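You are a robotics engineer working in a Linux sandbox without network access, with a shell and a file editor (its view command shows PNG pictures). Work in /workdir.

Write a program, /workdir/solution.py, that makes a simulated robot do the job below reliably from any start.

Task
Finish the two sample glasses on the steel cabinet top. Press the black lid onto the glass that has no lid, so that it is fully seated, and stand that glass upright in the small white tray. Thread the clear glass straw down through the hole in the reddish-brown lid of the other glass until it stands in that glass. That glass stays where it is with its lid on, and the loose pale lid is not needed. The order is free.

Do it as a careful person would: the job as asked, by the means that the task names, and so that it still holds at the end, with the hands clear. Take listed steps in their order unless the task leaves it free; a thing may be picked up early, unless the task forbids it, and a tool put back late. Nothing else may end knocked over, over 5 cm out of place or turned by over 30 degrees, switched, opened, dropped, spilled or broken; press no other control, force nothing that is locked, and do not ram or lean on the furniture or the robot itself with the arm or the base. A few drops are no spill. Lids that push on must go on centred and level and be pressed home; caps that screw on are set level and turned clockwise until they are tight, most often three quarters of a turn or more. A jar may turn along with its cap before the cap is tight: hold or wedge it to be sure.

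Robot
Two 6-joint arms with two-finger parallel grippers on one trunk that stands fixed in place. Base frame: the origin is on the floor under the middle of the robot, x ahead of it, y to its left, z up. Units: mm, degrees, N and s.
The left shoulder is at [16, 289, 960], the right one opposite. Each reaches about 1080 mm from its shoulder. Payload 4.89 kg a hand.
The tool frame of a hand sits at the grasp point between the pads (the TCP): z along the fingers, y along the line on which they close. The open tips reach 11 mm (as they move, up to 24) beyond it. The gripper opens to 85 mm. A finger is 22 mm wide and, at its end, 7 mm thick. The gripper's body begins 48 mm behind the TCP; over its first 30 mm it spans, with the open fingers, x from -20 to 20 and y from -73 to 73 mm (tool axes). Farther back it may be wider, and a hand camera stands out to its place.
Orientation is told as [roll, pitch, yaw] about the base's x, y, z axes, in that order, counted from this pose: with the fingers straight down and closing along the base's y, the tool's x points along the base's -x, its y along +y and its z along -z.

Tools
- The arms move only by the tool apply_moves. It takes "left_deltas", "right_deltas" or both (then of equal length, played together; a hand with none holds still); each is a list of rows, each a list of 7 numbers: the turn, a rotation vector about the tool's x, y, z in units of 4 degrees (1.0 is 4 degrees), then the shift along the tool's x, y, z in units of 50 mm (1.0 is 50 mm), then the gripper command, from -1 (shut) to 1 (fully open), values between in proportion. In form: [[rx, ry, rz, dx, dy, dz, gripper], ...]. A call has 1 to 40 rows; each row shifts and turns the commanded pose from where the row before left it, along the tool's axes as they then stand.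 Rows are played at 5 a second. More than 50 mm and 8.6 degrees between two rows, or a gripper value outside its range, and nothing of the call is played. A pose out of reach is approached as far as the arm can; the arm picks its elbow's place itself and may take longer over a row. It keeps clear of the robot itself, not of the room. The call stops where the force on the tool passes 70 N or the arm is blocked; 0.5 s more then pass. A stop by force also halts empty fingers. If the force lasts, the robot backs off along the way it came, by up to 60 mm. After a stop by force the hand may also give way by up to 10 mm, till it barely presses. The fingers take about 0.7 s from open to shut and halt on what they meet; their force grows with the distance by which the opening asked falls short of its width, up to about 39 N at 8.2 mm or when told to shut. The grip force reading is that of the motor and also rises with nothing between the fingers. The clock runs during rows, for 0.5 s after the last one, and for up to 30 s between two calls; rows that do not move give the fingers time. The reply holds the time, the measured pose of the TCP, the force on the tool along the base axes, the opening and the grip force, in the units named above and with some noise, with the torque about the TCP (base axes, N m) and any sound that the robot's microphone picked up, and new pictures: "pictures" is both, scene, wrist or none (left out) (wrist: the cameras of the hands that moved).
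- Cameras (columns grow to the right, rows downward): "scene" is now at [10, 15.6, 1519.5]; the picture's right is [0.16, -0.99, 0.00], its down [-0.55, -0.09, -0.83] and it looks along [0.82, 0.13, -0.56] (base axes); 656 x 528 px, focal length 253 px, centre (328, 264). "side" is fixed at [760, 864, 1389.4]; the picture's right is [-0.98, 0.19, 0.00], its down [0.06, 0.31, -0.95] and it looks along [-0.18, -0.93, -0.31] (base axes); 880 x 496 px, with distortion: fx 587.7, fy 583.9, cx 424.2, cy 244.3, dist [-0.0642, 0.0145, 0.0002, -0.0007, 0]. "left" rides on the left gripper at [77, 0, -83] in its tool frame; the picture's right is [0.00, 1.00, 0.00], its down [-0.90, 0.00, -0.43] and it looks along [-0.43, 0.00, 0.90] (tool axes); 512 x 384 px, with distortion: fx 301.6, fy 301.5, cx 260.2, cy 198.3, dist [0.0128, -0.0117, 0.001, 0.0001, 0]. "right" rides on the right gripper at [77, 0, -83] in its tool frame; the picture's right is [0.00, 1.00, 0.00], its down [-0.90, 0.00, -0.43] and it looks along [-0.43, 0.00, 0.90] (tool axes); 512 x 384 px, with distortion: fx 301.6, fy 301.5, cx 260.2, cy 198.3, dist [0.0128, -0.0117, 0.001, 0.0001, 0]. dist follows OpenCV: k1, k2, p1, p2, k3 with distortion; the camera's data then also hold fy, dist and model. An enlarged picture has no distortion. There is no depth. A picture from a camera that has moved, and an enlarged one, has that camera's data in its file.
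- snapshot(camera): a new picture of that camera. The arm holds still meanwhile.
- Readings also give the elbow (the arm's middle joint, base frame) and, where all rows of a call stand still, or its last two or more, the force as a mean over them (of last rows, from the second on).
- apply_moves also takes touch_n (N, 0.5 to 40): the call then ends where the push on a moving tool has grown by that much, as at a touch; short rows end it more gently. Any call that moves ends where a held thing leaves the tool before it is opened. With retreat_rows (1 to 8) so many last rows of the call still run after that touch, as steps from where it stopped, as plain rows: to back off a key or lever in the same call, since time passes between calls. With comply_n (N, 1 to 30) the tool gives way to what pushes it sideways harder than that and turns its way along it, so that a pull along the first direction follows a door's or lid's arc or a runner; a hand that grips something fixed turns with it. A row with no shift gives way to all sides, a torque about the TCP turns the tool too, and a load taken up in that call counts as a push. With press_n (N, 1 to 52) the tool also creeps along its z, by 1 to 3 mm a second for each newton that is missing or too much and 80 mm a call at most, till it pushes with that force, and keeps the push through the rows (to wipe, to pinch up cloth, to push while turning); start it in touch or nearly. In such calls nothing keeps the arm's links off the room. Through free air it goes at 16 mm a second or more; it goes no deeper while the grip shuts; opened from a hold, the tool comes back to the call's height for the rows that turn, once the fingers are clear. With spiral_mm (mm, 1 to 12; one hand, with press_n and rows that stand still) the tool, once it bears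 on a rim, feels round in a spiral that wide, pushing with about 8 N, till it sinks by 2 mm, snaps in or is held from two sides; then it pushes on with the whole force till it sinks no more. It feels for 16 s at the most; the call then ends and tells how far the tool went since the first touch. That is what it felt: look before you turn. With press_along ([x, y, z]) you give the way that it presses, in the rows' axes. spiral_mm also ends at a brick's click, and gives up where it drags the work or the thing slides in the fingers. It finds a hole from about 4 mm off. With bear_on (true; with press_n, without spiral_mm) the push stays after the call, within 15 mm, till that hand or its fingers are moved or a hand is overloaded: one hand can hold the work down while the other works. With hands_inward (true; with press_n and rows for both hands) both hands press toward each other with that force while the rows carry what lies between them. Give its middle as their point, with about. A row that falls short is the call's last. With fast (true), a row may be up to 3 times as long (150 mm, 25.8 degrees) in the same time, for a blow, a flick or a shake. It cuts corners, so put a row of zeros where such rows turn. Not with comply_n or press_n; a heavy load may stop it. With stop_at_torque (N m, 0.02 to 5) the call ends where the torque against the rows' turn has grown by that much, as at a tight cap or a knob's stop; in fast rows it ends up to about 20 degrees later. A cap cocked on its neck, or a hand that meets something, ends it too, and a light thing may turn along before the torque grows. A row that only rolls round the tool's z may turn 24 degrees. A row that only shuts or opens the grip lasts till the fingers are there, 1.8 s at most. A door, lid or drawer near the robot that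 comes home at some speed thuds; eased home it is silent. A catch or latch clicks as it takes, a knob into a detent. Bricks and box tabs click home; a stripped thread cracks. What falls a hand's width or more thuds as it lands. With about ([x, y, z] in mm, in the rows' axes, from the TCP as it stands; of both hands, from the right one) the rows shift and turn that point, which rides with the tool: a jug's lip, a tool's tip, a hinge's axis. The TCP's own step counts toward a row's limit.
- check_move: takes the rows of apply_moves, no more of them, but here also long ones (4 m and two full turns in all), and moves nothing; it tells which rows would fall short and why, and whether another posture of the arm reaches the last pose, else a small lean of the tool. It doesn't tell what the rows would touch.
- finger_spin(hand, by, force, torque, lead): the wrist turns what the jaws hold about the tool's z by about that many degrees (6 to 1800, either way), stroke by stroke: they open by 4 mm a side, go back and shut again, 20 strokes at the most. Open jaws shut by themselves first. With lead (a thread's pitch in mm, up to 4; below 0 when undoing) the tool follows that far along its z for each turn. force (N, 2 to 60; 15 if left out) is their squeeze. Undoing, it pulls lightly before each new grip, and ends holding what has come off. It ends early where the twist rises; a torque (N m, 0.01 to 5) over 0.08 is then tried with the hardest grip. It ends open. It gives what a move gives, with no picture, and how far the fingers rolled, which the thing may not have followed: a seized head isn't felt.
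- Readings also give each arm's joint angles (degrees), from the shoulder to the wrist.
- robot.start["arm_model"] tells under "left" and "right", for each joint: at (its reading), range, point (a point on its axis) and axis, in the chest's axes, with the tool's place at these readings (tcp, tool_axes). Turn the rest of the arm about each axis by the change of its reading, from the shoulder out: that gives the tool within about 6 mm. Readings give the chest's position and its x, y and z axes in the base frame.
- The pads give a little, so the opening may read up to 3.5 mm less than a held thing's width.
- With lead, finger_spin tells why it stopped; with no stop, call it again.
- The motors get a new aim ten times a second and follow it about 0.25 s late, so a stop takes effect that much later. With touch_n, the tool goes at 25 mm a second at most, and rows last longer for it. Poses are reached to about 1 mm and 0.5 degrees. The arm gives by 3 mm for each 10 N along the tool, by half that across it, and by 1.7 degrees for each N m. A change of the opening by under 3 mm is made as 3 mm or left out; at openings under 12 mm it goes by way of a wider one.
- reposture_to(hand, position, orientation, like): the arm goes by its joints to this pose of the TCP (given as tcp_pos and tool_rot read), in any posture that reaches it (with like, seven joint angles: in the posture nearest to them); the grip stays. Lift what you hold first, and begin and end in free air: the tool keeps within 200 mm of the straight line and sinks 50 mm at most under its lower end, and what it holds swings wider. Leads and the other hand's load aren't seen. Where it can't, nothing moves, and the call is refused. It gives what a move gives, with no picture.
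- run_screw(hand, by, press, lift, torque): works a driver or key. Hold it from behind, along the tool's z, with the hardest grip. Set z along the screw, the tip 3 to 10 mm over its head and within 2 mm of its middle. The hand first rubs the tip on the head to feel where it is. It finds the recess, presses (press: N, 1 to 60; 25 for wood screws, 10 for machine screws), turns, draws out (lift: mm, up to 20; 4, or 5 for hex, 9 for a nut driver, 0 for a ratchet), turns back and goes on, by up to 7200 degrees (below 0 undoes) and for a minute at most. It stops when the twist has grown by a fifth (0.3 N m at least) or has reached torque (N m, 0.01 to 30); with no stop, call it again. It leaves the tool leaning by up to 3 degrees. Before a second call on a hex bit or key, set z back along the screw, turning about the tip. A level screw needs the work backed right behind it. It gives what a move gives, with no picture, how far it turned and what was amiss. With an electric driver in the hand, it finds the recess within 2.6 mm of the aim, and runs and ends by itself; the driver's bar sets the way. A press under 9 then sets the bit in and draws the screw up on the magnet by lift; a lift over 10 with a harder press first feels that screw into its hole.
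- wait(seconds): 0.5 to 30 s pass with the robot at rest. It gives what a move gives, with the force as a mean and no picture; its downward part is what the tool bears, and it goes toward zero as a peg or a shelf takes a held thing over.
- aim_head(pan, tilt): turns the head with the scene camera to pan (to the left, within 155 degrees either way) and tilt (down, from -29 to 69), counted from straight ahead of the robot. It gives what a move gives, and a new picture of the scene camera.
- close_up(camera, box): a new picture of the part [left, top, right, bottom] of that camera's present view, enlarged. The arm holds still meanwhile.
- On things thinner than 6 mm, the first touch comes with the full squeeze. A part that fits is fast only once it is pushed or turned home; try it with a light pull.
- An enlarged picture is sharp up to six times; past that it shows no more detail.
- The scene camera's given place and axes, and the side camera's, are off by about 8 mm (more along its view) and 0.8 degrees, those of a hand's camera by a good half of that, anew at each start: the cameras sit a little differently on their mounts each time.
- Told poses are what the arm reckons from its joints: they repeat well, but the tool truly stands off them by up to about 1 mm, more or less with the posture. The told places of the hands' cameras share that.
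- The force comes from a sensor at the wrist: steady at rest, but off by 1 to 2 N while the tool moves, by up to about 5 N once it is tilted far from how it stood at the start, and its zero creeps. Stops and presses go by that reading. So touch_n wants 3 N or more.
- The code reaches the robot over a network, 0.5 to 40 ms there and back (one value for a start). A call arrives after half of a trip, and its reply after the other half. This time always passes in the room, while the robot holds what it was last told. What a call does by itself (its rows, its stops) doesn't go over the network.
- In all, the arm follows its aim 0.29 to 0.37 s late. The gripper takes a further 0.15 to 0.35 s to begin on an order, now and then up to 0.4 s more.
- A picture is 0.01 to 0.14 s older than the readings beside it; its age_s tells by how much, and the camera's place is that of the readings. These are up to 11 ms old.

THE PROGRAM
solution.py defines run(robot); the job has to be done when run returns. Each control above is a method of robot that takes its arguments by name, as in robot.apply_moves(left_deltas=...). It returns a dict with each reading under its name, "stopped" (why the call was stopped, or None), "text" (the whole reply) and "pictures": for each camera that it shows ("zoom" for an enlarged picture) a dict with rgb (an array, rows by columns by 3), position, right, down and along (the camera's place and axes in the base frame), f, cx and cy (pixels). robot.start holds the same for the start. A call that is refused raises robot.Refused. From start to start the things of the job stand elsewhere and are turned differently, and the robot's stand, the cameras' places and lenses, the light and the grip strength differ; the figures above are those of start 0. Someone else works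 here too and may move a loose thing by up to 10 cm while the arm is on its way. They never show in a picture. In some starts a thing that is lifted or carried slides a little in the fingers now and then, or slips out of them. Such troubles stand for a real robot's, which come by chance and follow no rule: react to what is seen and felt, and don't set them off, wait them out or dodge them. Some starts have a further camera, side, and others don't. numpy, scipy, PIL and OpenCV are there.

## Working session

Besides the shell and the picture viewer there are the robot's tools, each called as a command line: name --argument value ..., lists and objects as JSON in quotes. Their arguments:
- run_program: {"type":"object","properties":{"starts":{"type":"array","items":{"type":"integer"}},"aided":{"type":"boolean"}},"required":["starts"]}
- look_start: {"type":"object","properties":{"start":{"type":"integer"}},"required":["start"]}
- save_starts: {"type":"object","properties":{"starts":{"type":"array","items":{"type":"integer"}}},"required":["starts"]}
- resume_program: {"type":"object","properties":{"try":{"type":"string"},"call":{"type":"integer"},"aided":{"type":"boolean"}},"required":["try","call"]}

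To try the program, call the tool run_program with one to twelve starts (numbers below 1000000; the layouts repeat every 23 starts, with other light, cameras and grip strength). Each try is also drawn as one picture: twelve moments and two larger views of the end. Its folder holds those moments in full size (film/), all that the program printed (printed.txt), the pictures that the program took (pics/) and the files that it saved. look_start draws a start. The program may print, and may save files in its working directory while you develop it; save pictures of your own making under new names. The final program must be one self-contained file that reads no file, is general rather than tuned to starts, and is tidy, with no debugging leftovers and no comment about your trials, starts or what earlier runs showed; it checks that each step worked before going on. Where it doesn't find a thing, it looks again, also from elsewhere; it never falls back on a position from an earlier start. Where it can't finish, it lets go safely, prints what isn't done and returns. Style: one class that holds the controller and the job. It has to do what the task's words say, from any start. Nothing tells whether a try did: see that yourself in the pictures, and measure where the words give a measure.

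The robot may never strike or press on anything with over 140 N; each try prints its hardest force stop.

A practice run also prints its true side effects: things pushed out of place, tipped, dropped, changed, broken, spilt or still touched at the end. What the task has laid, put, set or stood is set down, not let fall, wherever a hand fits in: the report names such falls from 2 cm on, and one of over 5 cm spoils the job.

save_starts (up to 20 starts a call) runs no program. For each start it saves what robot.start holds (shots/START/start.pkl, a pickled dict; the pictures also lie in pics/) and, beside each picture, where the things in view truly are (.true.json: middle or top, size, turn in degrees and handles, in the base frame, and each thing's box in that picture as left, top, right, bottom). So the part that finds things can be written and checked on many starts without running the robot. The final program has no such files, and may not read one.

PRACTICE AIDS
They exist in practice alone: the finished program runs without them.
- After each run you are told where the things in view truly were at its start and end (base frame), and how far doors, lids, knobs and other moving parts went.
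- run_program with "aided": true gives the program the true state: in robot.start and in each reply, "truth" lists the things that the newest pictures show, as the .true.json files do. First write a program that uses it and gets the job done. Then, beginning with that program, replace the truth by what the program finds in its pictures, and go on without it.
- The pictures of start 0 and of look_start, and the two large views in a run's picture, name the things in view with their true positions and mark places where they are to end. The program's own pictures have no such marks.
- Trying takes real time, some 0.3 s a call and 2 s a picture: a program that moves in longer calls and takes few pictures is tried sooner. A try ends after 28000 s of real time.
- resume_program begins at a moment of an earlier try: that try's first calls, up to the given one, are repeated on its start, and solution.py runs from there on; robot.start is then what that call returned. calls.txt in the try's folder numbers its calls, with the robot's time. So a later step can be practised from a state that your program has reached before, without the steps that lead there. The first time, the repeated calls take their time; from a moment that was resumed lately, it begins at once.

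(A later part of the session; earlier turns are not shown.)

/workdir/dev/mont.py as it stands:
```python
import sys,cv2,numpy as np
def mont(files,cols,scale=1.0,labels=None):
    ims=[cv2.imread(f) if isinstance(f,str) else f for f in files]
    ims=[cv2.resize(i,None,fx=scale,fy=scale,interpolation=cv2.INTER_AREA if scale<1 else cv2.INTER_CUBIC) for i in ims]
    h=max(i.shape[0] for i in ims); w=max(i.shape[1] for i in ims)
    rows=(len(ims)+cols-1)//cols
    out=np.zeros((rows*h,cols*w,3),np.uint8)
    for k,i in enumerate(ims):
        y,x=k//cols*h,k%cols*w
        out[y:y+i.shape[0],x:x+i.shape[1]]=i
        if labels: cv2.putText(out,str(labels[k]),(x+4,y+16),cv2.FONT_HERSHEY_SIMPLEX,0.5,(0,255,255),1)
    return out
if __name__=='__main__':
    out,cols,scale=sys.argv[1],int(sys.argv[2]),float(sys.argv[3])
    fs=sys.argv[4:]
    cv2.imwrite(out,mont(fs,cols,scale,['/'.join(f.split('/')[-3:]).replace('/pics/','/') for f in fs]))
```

View /tmp/m1.png

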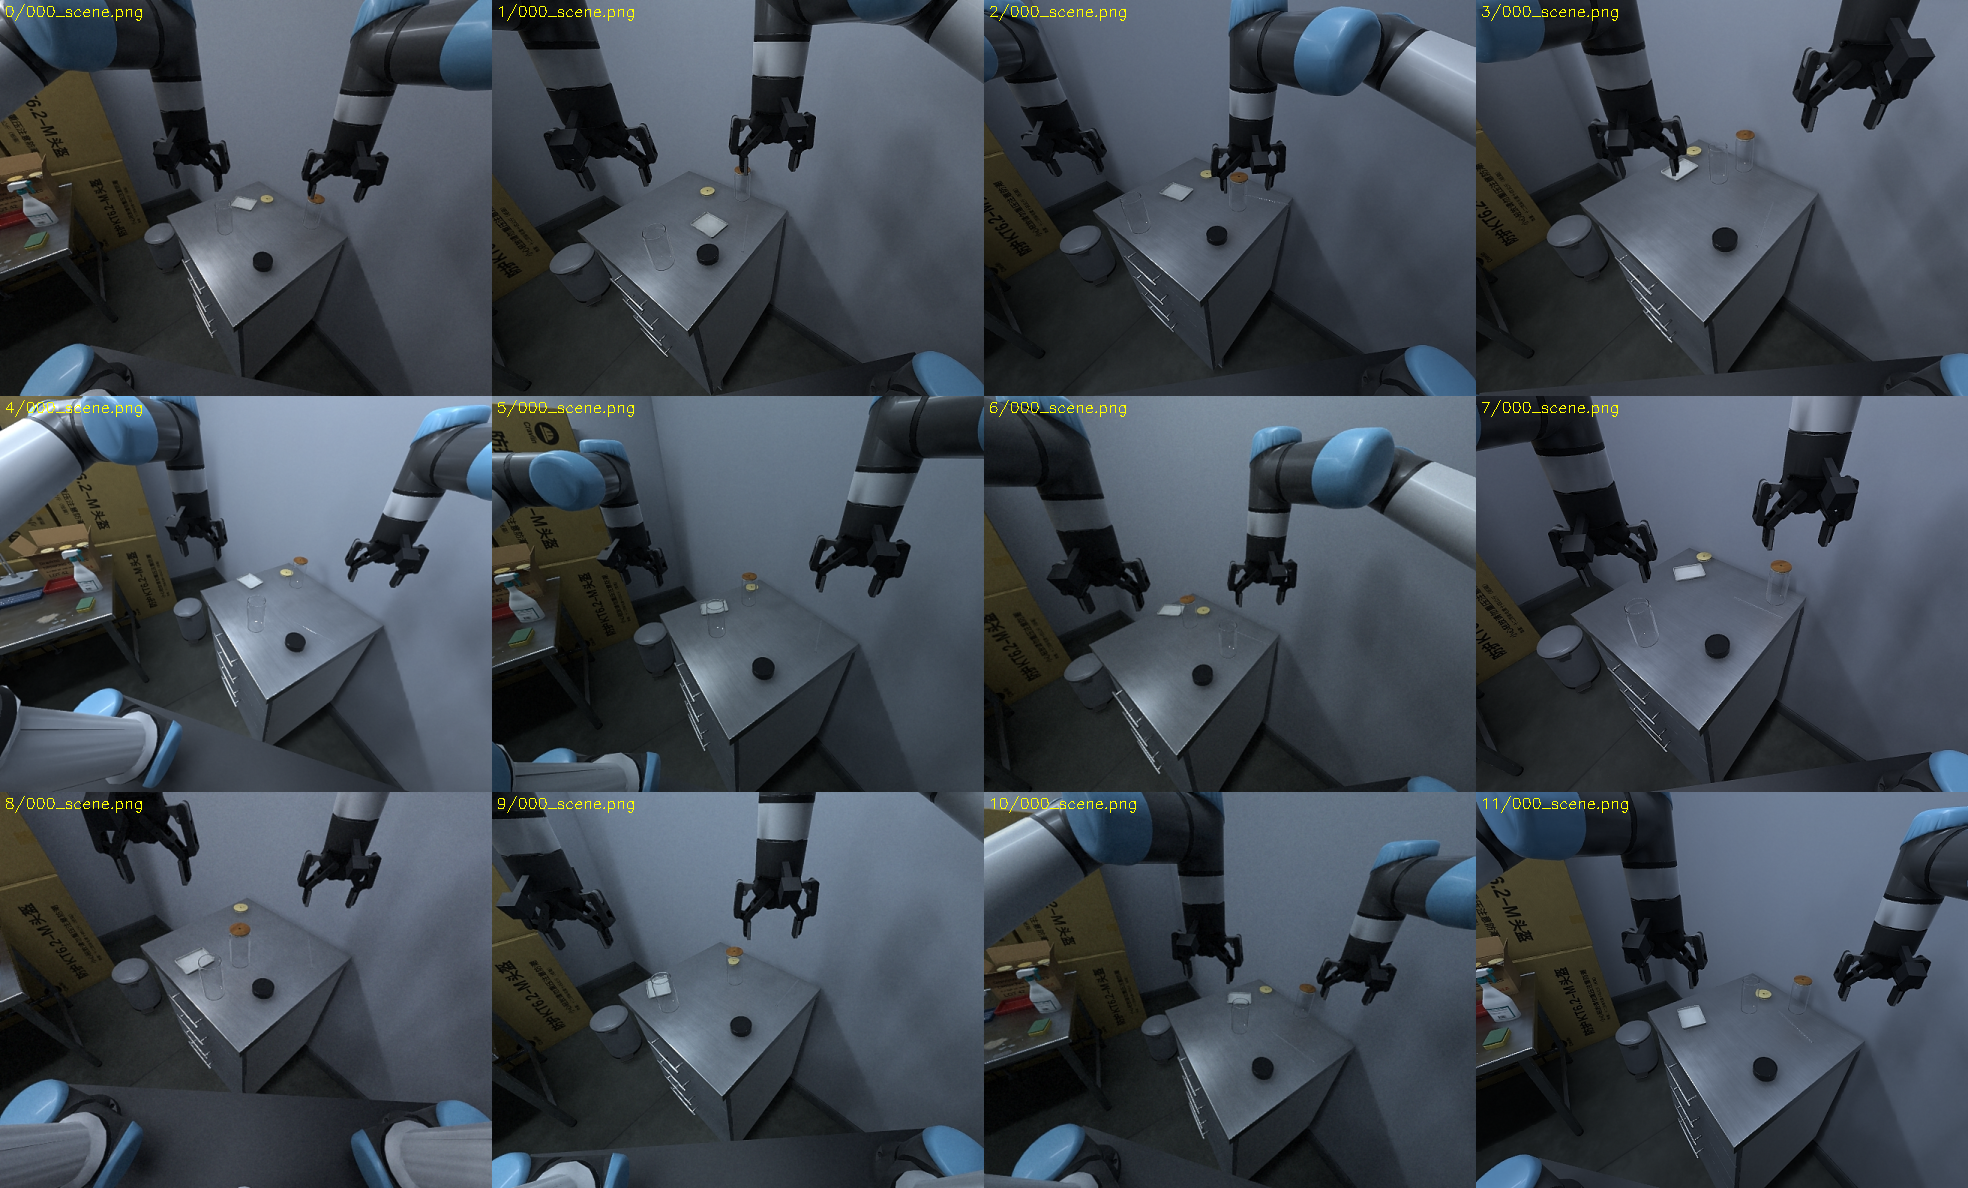

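```bash
cd /workdir; python3 dev/mont.py /tmp/m1.png 4 1 $(for i in $(seq 0 5); do echo shots/$i/pics/000_left.png shots/$i/pics/000_right.png; done); python3 dev/mont.py /tmp/m2.png 3 0.75 $(for i in $(seq 0 11); do echo shots/$i/pics/000_side.png; done); python3 - <<'E'
import pickle,numpy as np
np.set_printoptions(precision=3,suppress=True)
for s in range(0,40,1):
    d=pickle.load(open(f'shots/{s}/start.pkl','rb'))
    print(s,[(c,p['rgb'].shape[:2],p['f'],p['cx'],p['cy']) for c,p in d['pictures'].items() if c!='left'],d['pictures']['scene']['position'],d['pictures']['side']['position'], d['arm_model']['left']['point'][0])
E
```

```text
0 [('scene', (528, 656), 253.2, 328.0, 264.0), ('right', (384, 512), 301.6, 260.2, 198.3), ('side', (496, 880), 587.7, 424.2, 244.3)] [  10.    15.6 1519.5] [ 760.   864.  1389.4] [60.0, 420.0, 0.0]
1 [('scene', (528, 656), 282.6, 328.0, 264.0), ('right', (384, 512), 301.6, 260.2, 198.3), ('side', (496, 880), 629.9, 424.2, 244.3)] [   9.1  -15.5 1517. ] [ 654.4  736.7 1389.5] [60.0, 420.0, 0.0]
2 [('scene', (528, 656), 290.5, 328.0, 264.0), ('right', (384, 512), 301.6, 260.2, 198.3), ('side', (496, 880), 534.5, 424.2, 244.3)] [   8.   -12.3 1513.5] [1225.3  628.2 1326.9] [60.0, 420.0, 0.0]
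3 [('scene', (528, 656), 330.3, 328.0, 264.0), ('right', (384, 512), 301.6, 260.2, 198.3), ('side', (496, 880), 496.2, 424.2, 244.3)] [   5.4   -5.6 1506.7] [1214.6  553.6 1278.5] [60.0, 420.0, 0.0]
4 [('scene', (528, 656), 248.6, 328.0, 264.0), ('right', (384, 512), 301.6, 260.2, 198.3), ('side', (496, 880), 497.5, 424.2, 244.3)] [   4.3   25.6 1511.3] [1119.5  692.  1463. ] [60.0, 420.0, 0.0]
5 [('scene', (528, 656), 278.3, 328.0, 264.0), ('right', (384, 512), 301.6, 260.2, 198.3), ('side', (496, 880), 572.8, 424.2, 244.3)] [   9.9   19.2 1521. ] [ 467.8  911.5 1352.4] [60.0, 420.0, 0.0]
6 [('scene', (528, 656), 250.6, 328.0, 264.0), ('right', (384, 512), 301.6, 260.2, 198.3), ('side', (496, 880), 554.8, 424.2, 244.3)] [  13.2   -9.6 1527. ] [1039.6  835.8 1501.6] [60.0, 420.0, 0.0]
7 [('scene', (528, 656), 322.8, 328.0, 264.0), ('right', (384, 512), 301.6, 260.2, 198.3), ('side', (496, 880), 650.0, 424.2, 244.3)] [   6.7  -12.3 1510.5] [1526.7  781.1 1452.6] [60.0, 420.0, 0.0]
8 [('scene', (528, 656), 290.4, 328.0, 264.0), ('right', (384, 512), 301.6, 260.2, 198.3), ('side', (496, 880), 549.4, 424.2, 244.3)] [  -2.6    4.8 1493.8] [1041.2  699.3 1296.4] [60.0, 420.0, 0.0]
9 [('scene', (528, 656), 281.8, 328.0, 264.0), ('right', (384, 512), 301.6, 260.2, 198.3), ('side', (496, 880), 584.8, 424.2, 244.3)] [   5.6   -4.4 1506.8] [ 117.7  724.8 1450.3] [60.0, 420.0, 0.0]
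10 [('scene', (528, 656), 251.3, 328.0, 264.0), ('right', (384, 512), 301.6, 260.2, 198.3), ('side', (496, 880), 574.7, 424.2, 244.3)] [   8.5   23.9 1520.1] [ 729.9  819.3 1425.9] [60.0, 420.0, 0.0]
11 [('scene', (528, 656), 295.1, 328.0, 264.0), ('right', (384, 512), 301.6, 260.2, 198.3), ('side', (496, 880), 650.0, 424.2, 244.3)] [  10.5   17.9 1522.1] [ 285.4 1111.7 1425.5] [60.0, 420.0, 0.0]
12 [('scene', (528, 656), 307.8, 328.0, 264.0), ('right', (384, 512), 301.6, 260.2, 198.3), ('side', (496, 880), 650.0, 424.2, 244.3)] [   7.2   12.5 1511.5] [ 889.9 1172.6 1323.2] [60.0, 420.0, 0.0]
13 [('scene', (528, 656), 253.6, 328.0, 264.0), ('right', (384, 512), 301.6, 260.2, 198.3), ('side', (496, 880), 650.0, 424.2, 244.3)] [   8.1   20.8 1517.2] [ 716.4 1142.5 1632.4] [60.0, 420.0, 0.0]
14 [('scene', (528, 656), 319.5, 328.0, 264.0), ('right', (384, 512), 301.6, 260.2, 198.3), ('side', (496, 880), 650.0, 424.2, 244.3)] [   9.4   15.2 1517.6] [1259.7  918.8 1507.3] [60.0, 420.0, 0.0]
15 [('scene', (528, 656), 320.9, 328.0, 264.0), ('right', (384, 512), 301.6, 260.2, 198.3), ('side', (496, 880), 540.0, 424.2, 244.3)] [   7.6   -3.5 1510.8] [ 161.8  657.3 1359.7] [60.0, 420.0, 0.0]
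16 [('scene', (528, 656), 261.7, 328.0, 264.0), ('right', (384, 512), 301.6, 260.2, 198.3), ('side', (496, 880), 514.6, 424.2, 244.3)] [   8.8    9.8 1514.6] [1055.9  716.4 1464.8] [60.0, 420.0, 0.0]
17 [('scene', (528, 656), 245.2, 328.0, 264.0), ('right', (384, 512), 301.6, 260.2, 198.3), ('side', (496, 880), 598.0, 424.2, 244.3)] [   3.7   18.2 1506.5] [  50.2  672.2 1321.4] [60.0, 420.0, 0.0]
18 [('scene', (528, 656), 284.2, 328.0, 264.0), ('right', (384, 512), 301.6, 260.2, 198.3), ('side', (496, 880), 650.0, 424.2, 244.3)] [  -3.    13.5 1494.6] [ 111.7 1215.5 1449.5] [60.0, 420.0, 0.0]
19 [('scene', (528, 656), 305.9, 328.0, 264.0), ('right', (384, 512), 301.6, 260.2, 198.3), ('side', (496, 880), 650.0, 424.2, 244.3)] [   1.7  -19.3 1503.5] [  -7.7  693.8 1458.2] [60.0, 420.0, 0.0]
20 [('scene', (528, 656), 247.6, 328.0, 264.0), ('right', (384, 512), 301.6, 260.2, 198.3), ('side', (496, 880), 512.2, 424.2, 244.3)] [   2.7   15.2 1503.7] [ 124.5 -645.4 1363.7] [60.0, 420.0, 0.0]
21 [('scene', (528, 656), 317.7, 328.0, 264.0), ('right', (384, 512), 301.6, 260.2, 198.3), ('side', (496, 880), 523.6, 424.2, 244.3)] [   5.2    0.1 1506.1] [ 652.2  712.1 1262.1] [60.0, 420.0, 0.0]
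22 [('scene', (528, 656), 270.0, 328.0, 264.0), ('right', (384, 512), 301.6, 260.2, 198.3), ('side', (496, 880), 558.5, 424.2, 244.3)] [   2.     5.1 1500.7] [ 893.9  786.2 1428.7] [60.0, 420.0, 0.0]
23 [('scene', (528, 656), 266.6, 328.0, 264.0), ('right', (384, 512), 301.6, 260.2, 198.3), ('side', (496, 880), 567.3, 424.2, 244.3)] [   5.5    0.2 1506.6] [ 141.6 -598.8 1372.4] [60.0, 420.0, 0.0]
24 [('scene', (528, 656), 294.3, 328.0, 264.0), ('right', (384, 512), 301.6, 260.2, 198.3), ('side', (496, 880), 624.0, 424.2, 244.3)] [   3.4   10.7 1503.8] [ 768.3  734.8 1352.2] [60.0, 420.0, 0.0]
25 [('scene', (528, 656), 260.0, 328.0, 264.0), ('right', (384, 512), 301.6, 260.2, 198.3), ('side', (496, 880), 516.9, 424.2, 244.3)] [   9.6    2.7 1515.2] [1208.4  613.  1344.8] [60.0, 420.0, 0.0]
26 [('scene', (528, 656), 262.3, 328.0, 264.0), ('right', (384, 512), 301.6, 260.2, 198.3), ('side', (496, 880), 650.0, 424.2, 244.3)] [  11.4   13.2 1522.5] [ 169.9  627.6 1405.6] [60.0, 420.0, 0.0]
27 [('scene', (528, 656), 338.5, 328.0, 264.0), ('right', (384, 512), 301.6, 260.2, 198.3), ('side', (496, 880), 639.2, 424.2, 244.3)] [   8.4   17.5 1516.2] [ 148.8  694.8 1454.9] [60.0, 420.0, 0.0]
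28 [('scene', (528, 656), 307.3, 328.0, 264.0), ('right', (384, 512), 301.6, 260.2, 198.3), ('side', (496, 880), 540.0, 424.2, 244.3)] [  11.6    9.4 1521.9] [ 744.1  889.3 1403.1] [60.0, 420.0, 0.0]
29 [('scene', (528, 656), 258.5, 328.0, 264.0), ('right', (384, 512), 301.6, 260.2, 198.3), ('side', (496, 880), 650.0, 424.2, 244.3)] [  15.6   -5.8 1527.7] [ 941.6 1237.  1603.2] [60.0, 420.0, 0.0]
30 [('scene', (528, 656), 257.8, 328.0, 264.0), ('right', (384, 512), 301.6, 260.2, 198.3), ('side', (496, 880), 650.0, 424.2, 244.3)] [   2.9  -11.7 1503.2] [1022.4 1095.  1631.4] [60.0, 420.0, 0.0]
31 [('scene', (528, 656), 279.6, 328.0, 264.0), ('right', (384, 512), 301.6, 260.2, 198.3), ('side', (496, 880), 548.8, 424.2, 244.3)] [  -5.5   11.1 1490.8] [ 978.4  685.2 1450.7] [60.0, 420.0, 0.0]
32 [('scene', (528, 656), 244.5, 328.0, 264.0), ('right', (384, 512), 301.6, 260.2, 198.3), ('side', (496, 880), 512.1, 424.2, 244.3)] [   1.7   20.4 1503.9] [ 894.2  851.6 1390.1] [60.0, 420.0, 0.0]
33 [('scene', (528, 656), 328.7, 328.0, 264.0), ('right', (384, 512), 301.6, 260.2, 198.3), ('side', (496, 880), 650.0, 424.2, 244.3)] [   1.4  -15.4 1501.6] [-117.7  868.3 1624.7] [60.0, 420.0, 0.0]
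34 [('scene', (528, 656), 301.3, 328.0, 264.0), ('right', (384, 512), 301.6, 260.2, 198.3), ('side', (496, 880), 476.4, 424.2, 244.3)] [  13.2   11.6 1527.4] [ 793.6  757.9 1463.1] [60.0, 420.0, 0.0]
35 [('scene', (528, 656), 261.9, 328.0, 264.0), ('right', (384, 512), 301.6, 260.2, 198.3), ('side', (496, 880), 650.0, 424.2, 244.3)] [   1.8   19.4 1503.6] [ 869.6 1085.8 1600.4] [60.0, 420.0, 0.0]
36 [('scene', (528, 656), 320.7, 328.0, 264.0), ('right', (384, 512), 301.6, 260.2, 198.3), ('side', (496, 880), 503.7, 424.2, 244.3)] [   5.   15. 1508.] [1109.9  649.4 1368. ] [60.0, 420.0, 0.0]
37 [('scene', (528, 656), 298.1, 328.0, 264.0), ('right', (384, 512), 301.6, 260.2, 198.3), ('side', (496, 880), 650.0, 424.2, 244.3)] [   4.5   32.1 1516.2] [ 860.5 1113.5 1527.3] [60.0, 420.0, 0.0]
38 [('scene', (528, 656), 316.9, 328.0, 264.0), ('right', (384, 512), 301.6, 260.2, 198.3), ('side', (496, 880), 528.5, 424.2, 244.3)] [  10.4   15.6 1509.6] [ 567.   798.1 1303.1] [60.0, 420.0, 0.0]
39 [('scene', (528, 656), 266.0, 328.0, 264.0), ('right', (384, 512), 301.6, 260.2, 198.3), ('side', (496, 880), 488.5, 424.2, 244.3)] [  12.4   13.1 1525.9] [1252.8  592.3 1301.5] [60.0, 420.0, 0.0]
```

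View /tmp/m1.png

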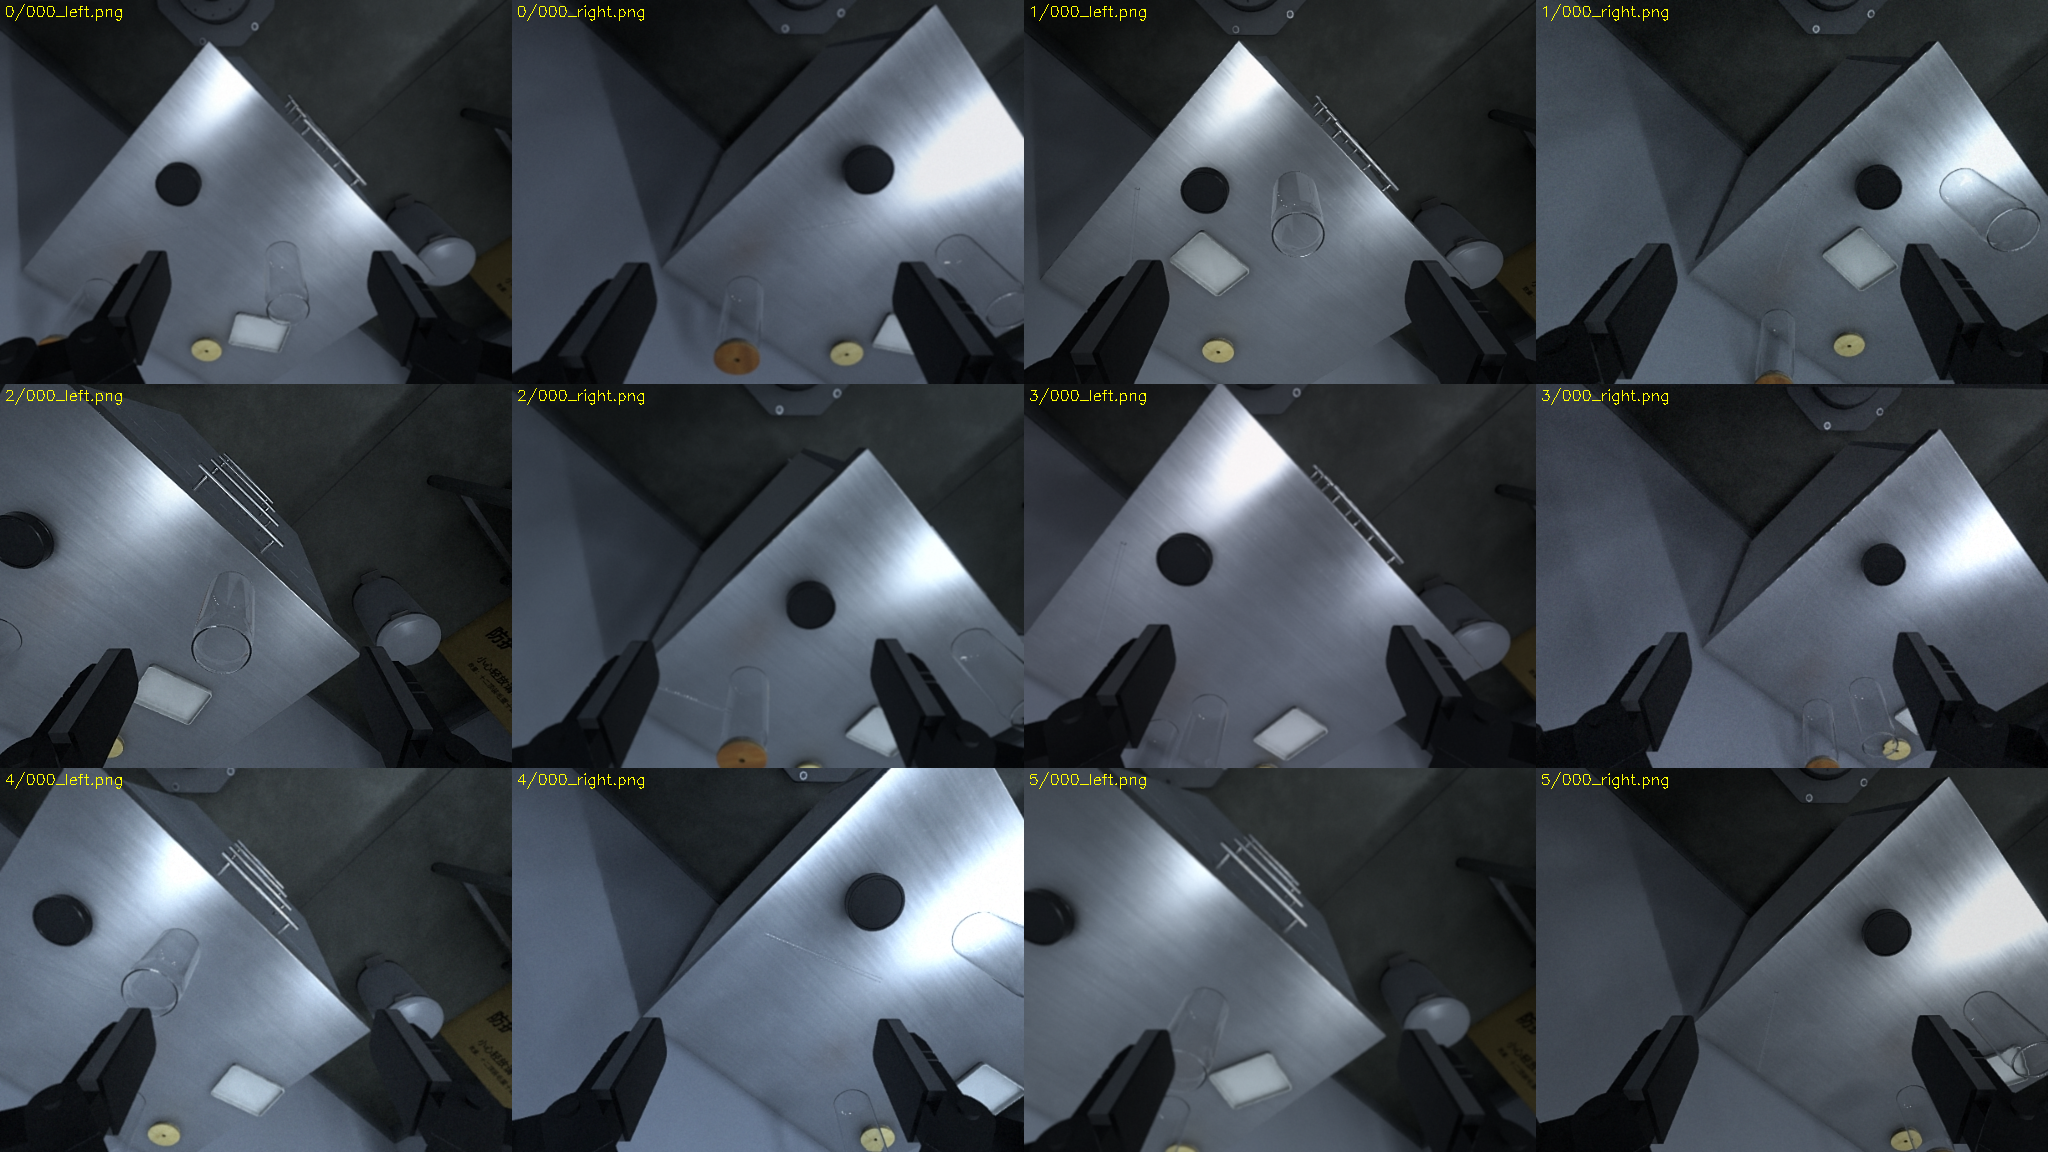

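View /tmp/m2.png

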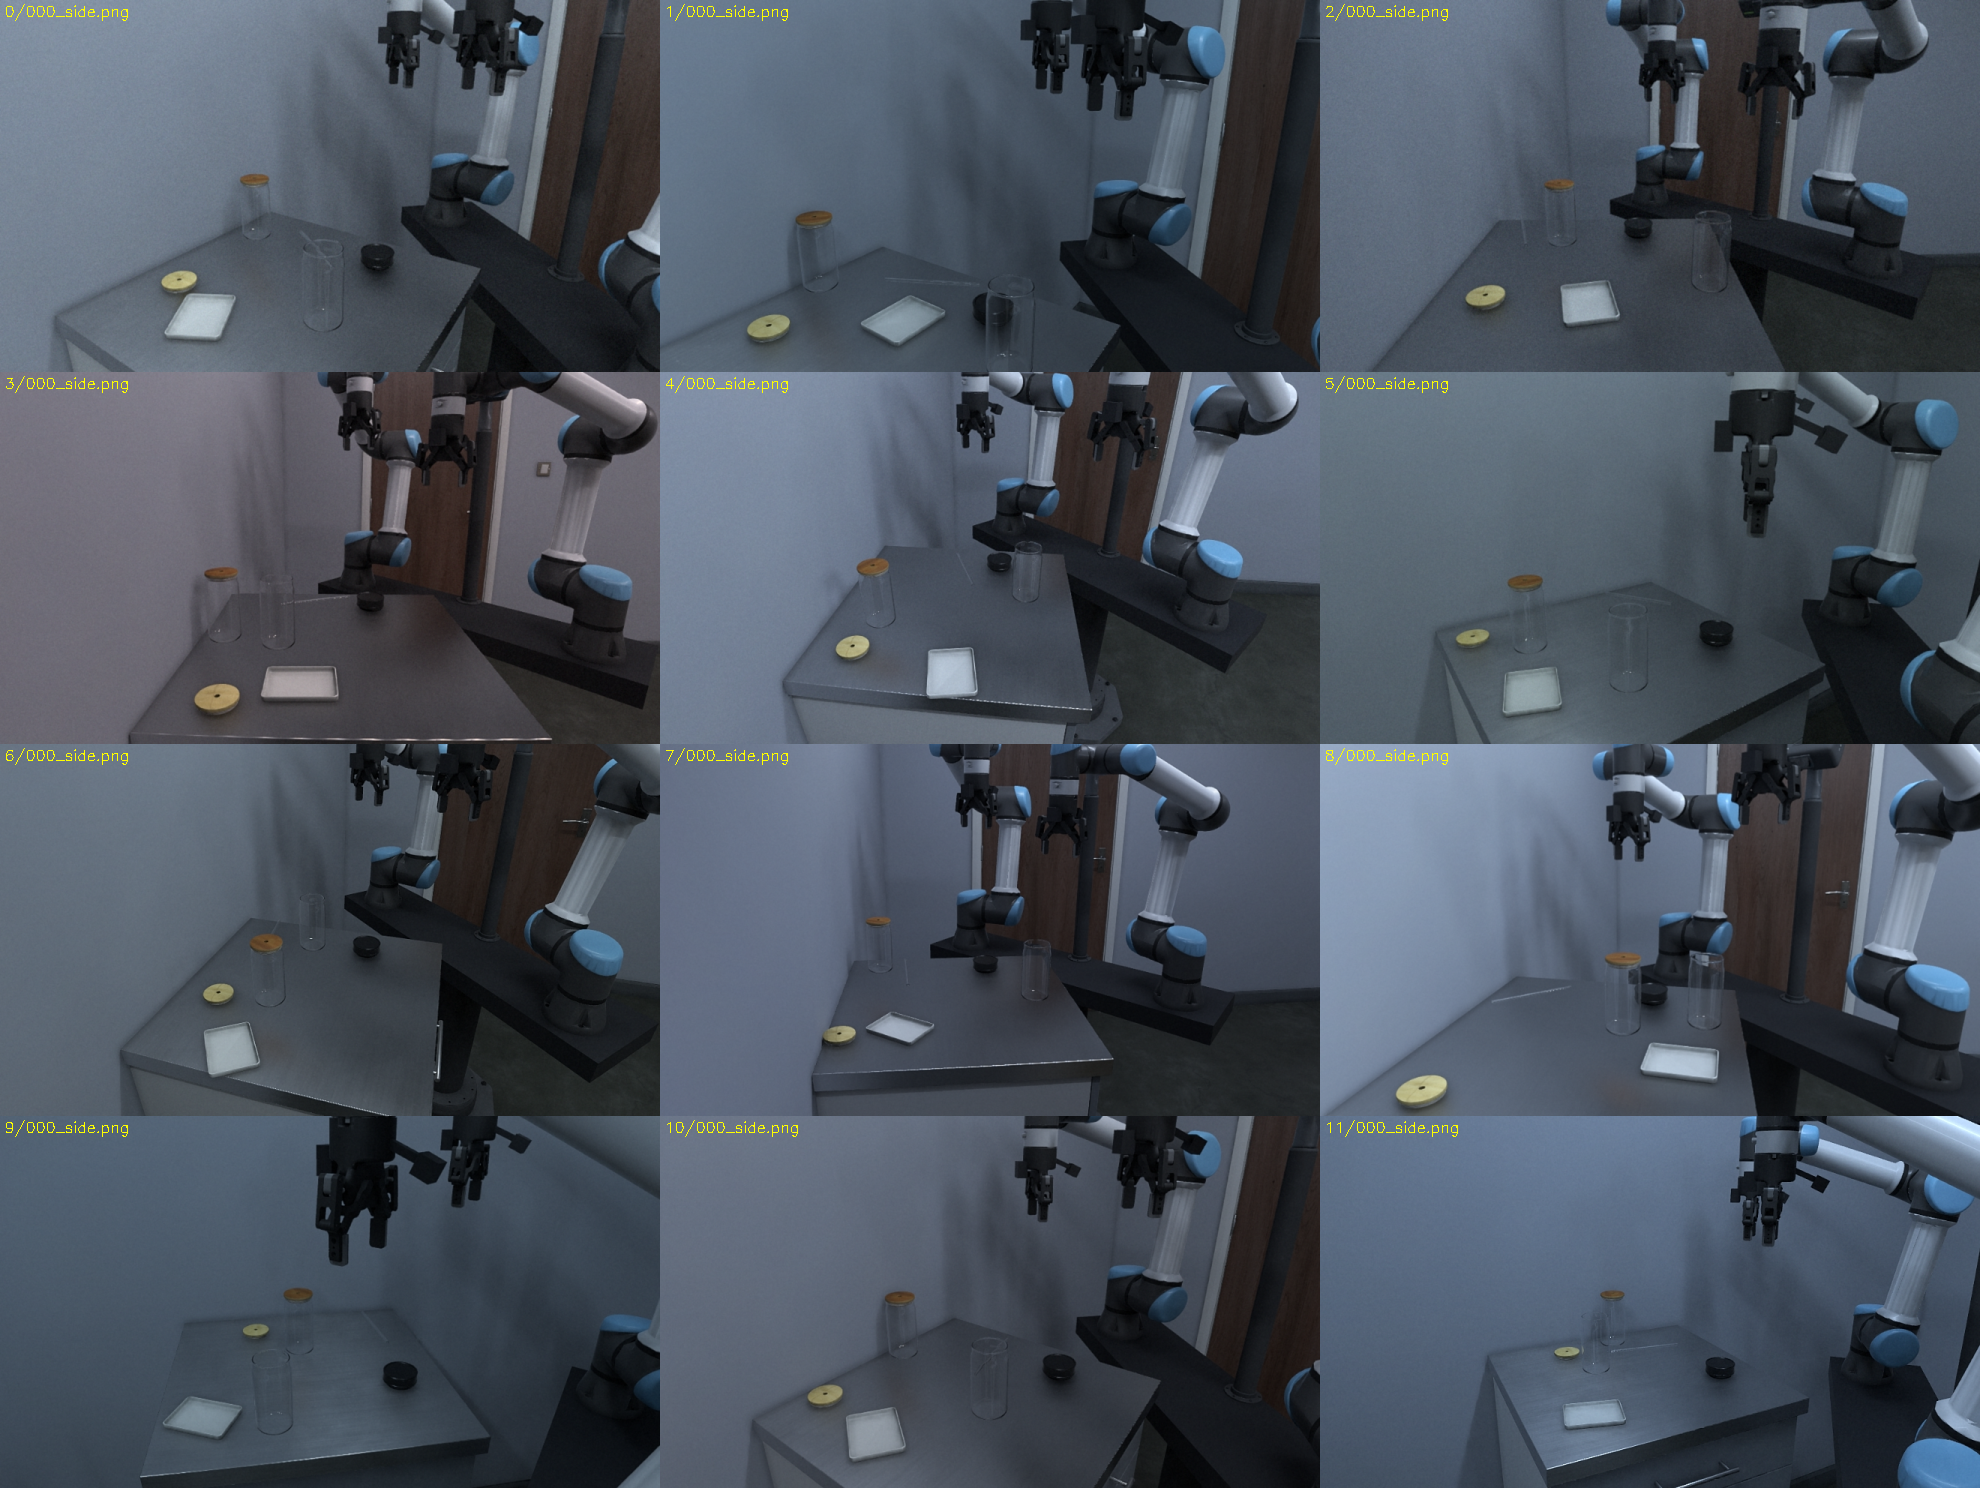

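```bash
cd /workdir; cat > dev/top.py <<'E'
import pickle,numpy as np,cv2,sys
sys.path.insert(0,'dev')
from mont import mont
def proj(p,P):
    d=P-p['position']; x=d@p['right']; y=d@p['down']; z=d@p['along']
    x=x/z;y=y/z
    if 'dist' in p:
        k1,k2,p1,p2,k3=p['dist']; r=x*x+y*y; g=1+k1*r+k2*r*r+k3*r**3
        x,y=x*g+2*p1*x*y+p2*(r+2*x*x),y*g+p1*(r+2*y*y)+2*p2*x*y
    return np.stack([p['f']*x+p['cx'],p.get('fy',p['f'])*y+p['cy']],-1)
def ortho(p,z=911,res=2):
    X,Y=np.meshgrid(np.arange(1200,150,-res),np.arange(550,-550,-res),indexing='ij')
    uv=proj(p,np.stack([X,Y,0*X+z],-1).astype(float)).astype(np.float32)
    im=cv2.remap(p['rgb'][...,::-1].copy(),uv[...,0]-.5,uv[...,1]-.5,cv2.INTER_LINEAR)
    for x in range(200,1200,100): cv2.line(im,(0,(1200-x)//res),(12,(1200-x)//res),(0,255,0)); cv2.putText(im,str(x),(14,(1200-x)//res+4),0,0.35,(0,255,0))
    for y in range(-500,550,100): cv2.line(im,((550-y)//res,0),((550-y)//res,12),(0,255,0));cv2.putText(im,str(y),((550-y)//res-10,24),0,0.35,(0,255,0))
    return im
if __name__=='__main__':
    ims=[]
    for s in [0,7,18]:
        d=pickle.load(open(f'shots/{s}/start.pkl','rb'))
        for c in ['scene','left','right']: ims.append(ortho(d['pictures'][c]))
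    cv2.imwrite('/tmp/m1.png',mont(ims,3))
E
python3 dev/top.py
```

```text
(no output)
```

View /tmp/m1.png

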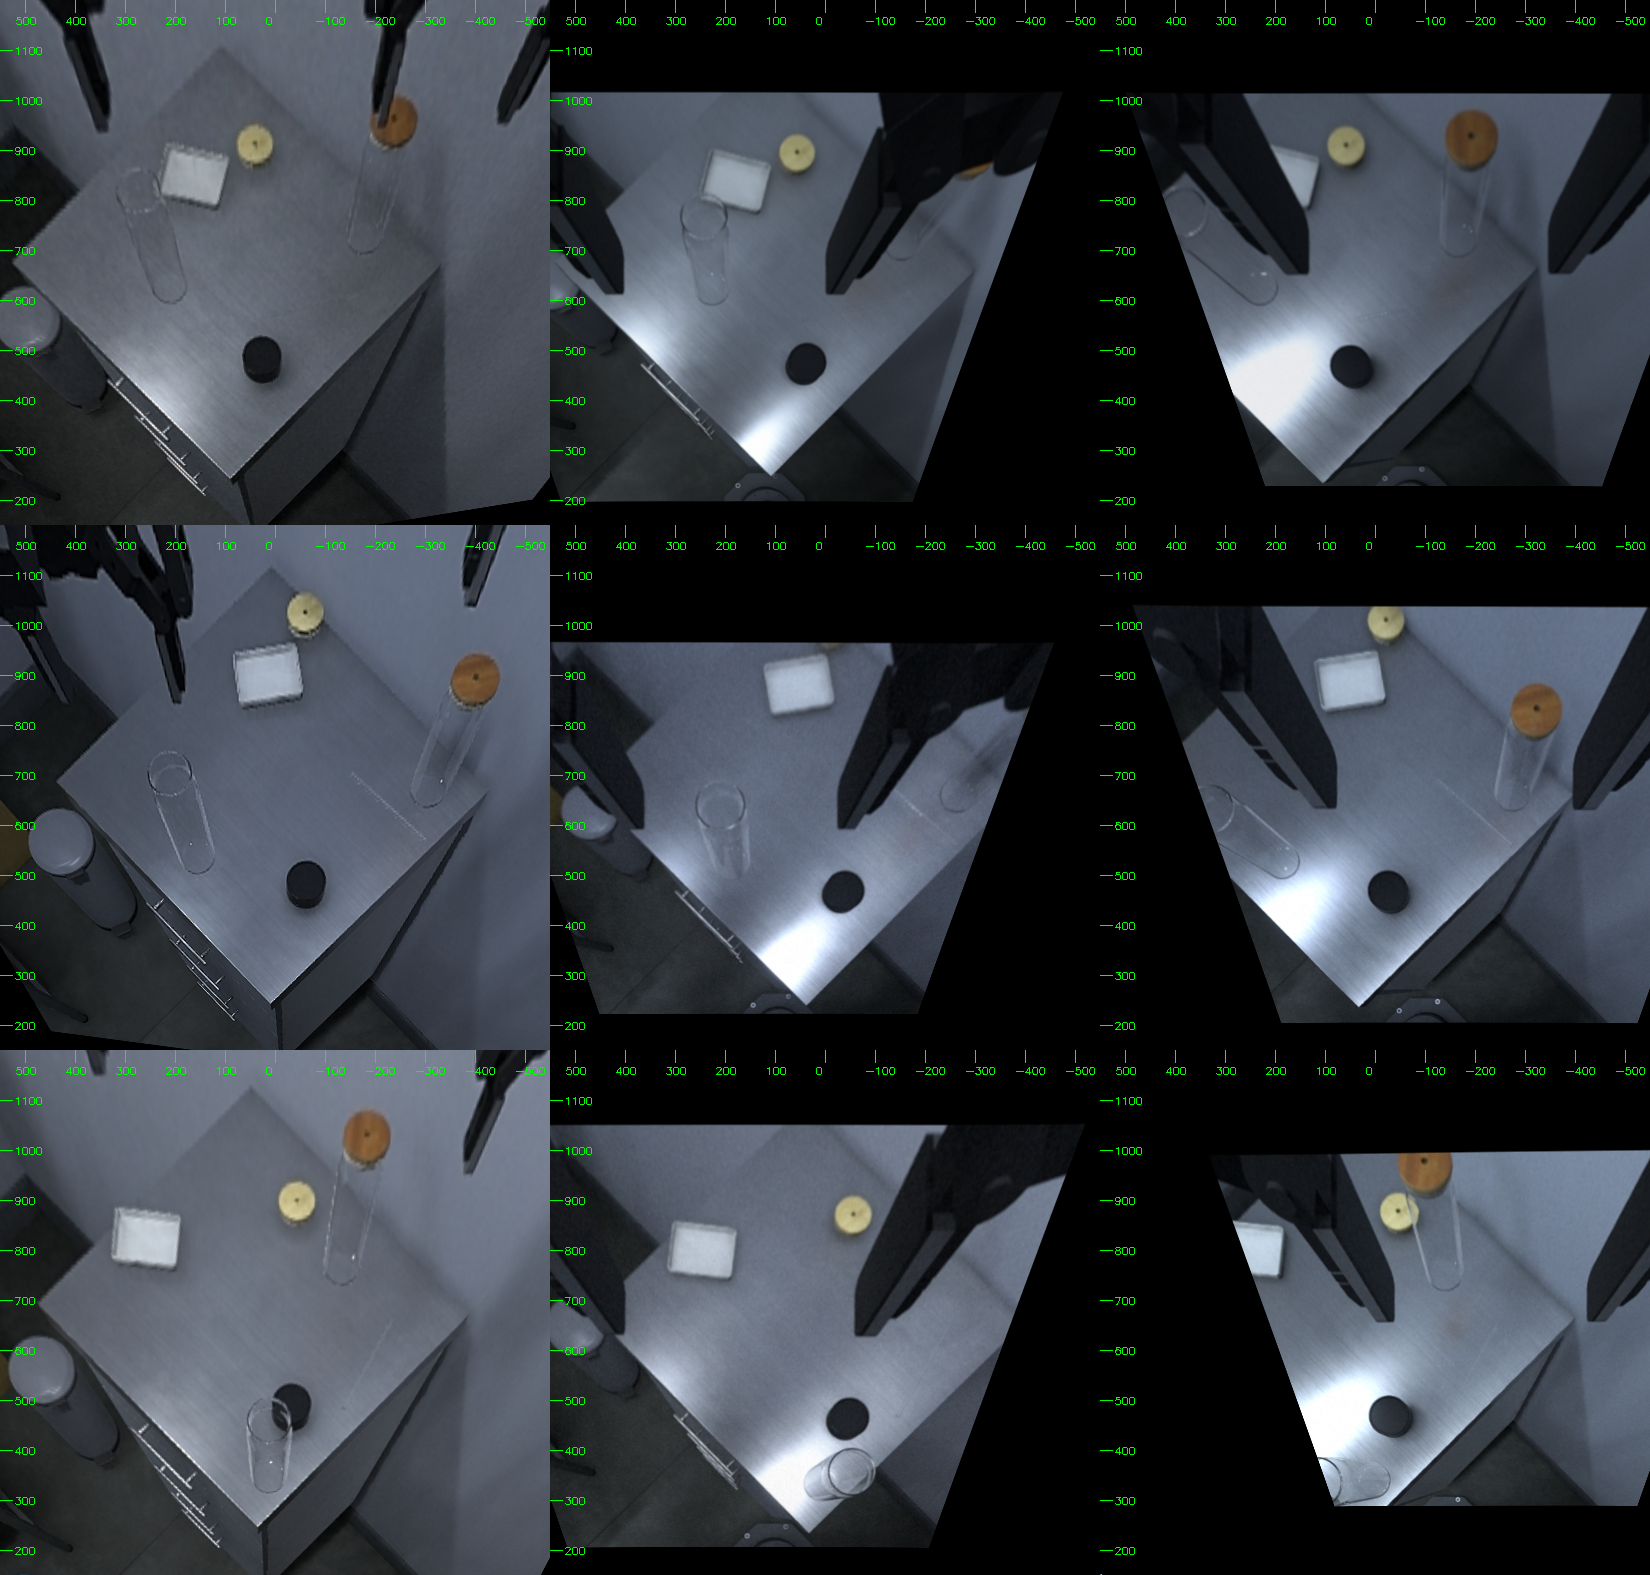

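```bash
cd /workdir; cat > dev/base.py <<'E'
import numpy as np, cv2, pickle, time
from scipy.spatial.transform import Rotation as Rot
np.set_printoptions(precision=2,suppress=True,linewidth=160)
DOWN=np.diag([-1.,1,-1])
def rpy(a): return Rot.from_euler('xyz',a,degrees=True).as_matrix()@DOWN
def proj(p,P):
    d=np.asarray(P,float)-p['position']; x=d@p['right']; y=d@p['down']; z=d@p['along']
    x=x/z;y=y/z
    if 'dist' in p and p['dist'] is not None:
        k1,k2,p1,p2,k3=p['dist']; r=x*x+y*y; g=1+k1*r+k2*r*r+k3*r**3
        x,y=x*g+2*p1*x*y+p2*(r+2*x*x),y*g+p1*(r+2*y*y)+2*p2*x*y
    return np.stack([p['f']*x+p['cx'],p.get('fy',p['f'])*y+p['cy']],-1)
class B:
    def __init__(s,robot):
        s.r=robot; s.last=robot.start; s.g={'left':1.,'right':1.}; s.log=[]; s.pics=dict(robot.start['pictures'])
        s.truth={t['name']:t for t in robot.start.get('truth',[])} if not isinstance(robot.start.get('truth'),dict) else robot.start['truth']
    def call(s,name,**k):
        t=time.time(); r=getattr(s.r,name)(**k)
        if 'left_tcp_pos' in r: s.last=r
        s.log.append((name,k,r)); s.dt=time.time()-t
        s.pics.update(r.get('pictures') or {})
        return r
    def pose(s,h): return np.array(s.last[h+'_tcp_pos']),rpy(s.last[h+'_tool_rot'])
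    def rows(s,h,p,R,g=None,step=40,turn=7):
        p0,R0=s.pose(h); p=np.array(p,float)
        if g is not None: s.g[h]=g
        rv=Rot.from_matrix(R0.T@R).as_rotvec()
        n=int(max(1,np.ceil(np.linalg.norm(p-p0)/step),np.ceil(np.degrees(np.linalg.norm(rv))/turn)))
        out=[]
        for i in range(n):
            Ri=R0@Rot.from_rotvec(rv*i/n).as_matrix()
            out.append([*(np.degrees(rv)/n/4),*(Ri.T@(p-p0)/n/50),s.g[h]])
        return [[float(x) for x in r] for r in out]
    def go(s,h,p,R,g=None,step=40,turn=7,**k):
        rows=s.rows(h,p,R,g,step,turn)
        for i in range(0,len(rows),40):
            r=s.call('apply_moves',**{h+'_deltas':rows[i:i+40]},**k)
            if r['stopped']: break
        p1,R1=s.pose(h)
        print(h,'go',np.array(p,float),'err',p1-p,round(np.degrees(Rot.from_matrix(R1.T@R).magnitude()),2),'F',r[h+'_wrist_force'],'w',r[h+'_grip_width'],r[h+'_grip_force'],'stop',r['stopped'],'t',r['clock'],round(s.dt,1))
        return r
    def grip(s,h,g):
        s.g[h]=g
        r=s.call('apply_moves',**{h+'_deltas':[[0,0,0,0,0,0,g]]*3})
        print(h,'grip',g,r[h+'_grip_width'],r[h+'_grip_force'],r[h+'_wrist_force'])
        return r
    def zoom(s,cam,P,rad,fresh=True):
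        p=s.call('snapshot',camera=cam)['pictures'][cam] if fresh else s.pics[cam]
        c=proj(p,P); r=rad*p['f']/((np.array(P)-p['position'])@p['along'])
        H,W=p['rgb'].shape[:2]
        box=[max(0,c[0]-r*W/H),max(0,c[1]-r),min(W,c[0]+r*W/H),min(H,c[1]+r)]
        r=s.call('close_up',camera=cam,box=[int(b) for b in box]); z=r['pictures']['zoom']
        print('zoom',cam,np.array(box),z['rgb'].shape,z['f'],z['cx'],z['cy'],round(s.dt,1))
        return z
    def save(s): pickle.dump((s.r.start,s.log),open('log.pkl','wb'))
E
cat > dev/e1.py <<'E'
def run(robot):
    b=B(robot)
    print(robot.start.get('truth'))
    print([m for m in dir(robot) if not m.startswith('_')])
    G=[620,218,1059];L=[460,35,927];G2=[711,-165,1060];S=[578,-61,915]
    b.zoom('side',L,60,False); b.zoom('side',[620,218,985],100,False); b.zoom('side',G2,50,False)
    b.zoom('scene',S,130,False)
    b.zoom('right',S,130,False)
    print(b.log[-1][2]['text'])
    r=b.go('left',[350,330,1300],rpy([0,0,0]))
    print(r['text'])
    b.go('right',[600,-61,1100],rpy([0,0,0]))
    b.zoom('right',S,110)
    b.zoom('right',S,40,False)
    b.go('right',[600,-61,1200],rpy([0,0,0]))
    b.go('right',[670,-140,1150],rpy([0,0,-20]))
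    b.zoom('right',G2,45)
    b.go('right',[500,-100,1200],rpy([0,0,0]))
    b.go('right',[350,-300,1250],rpy([0,0,0]))
    b.go('left',[640,218,1170],rpy([0,0,0]))
    b.zoom('left',G,60)
    b.go('left',[470,35,1170],rpy([0,0,0]))
    b.go('left',[470,35,1040],rpy([0,0,0]))
    b.zoom('left',L,60)
    r=b.call('check_move',left_deltas=[[0,0,0,-10,0,0,1]]); print(r)
    b.save()
E
cat dev/base.py dev/e1.py > solution.py
```

```text
(no output)
```

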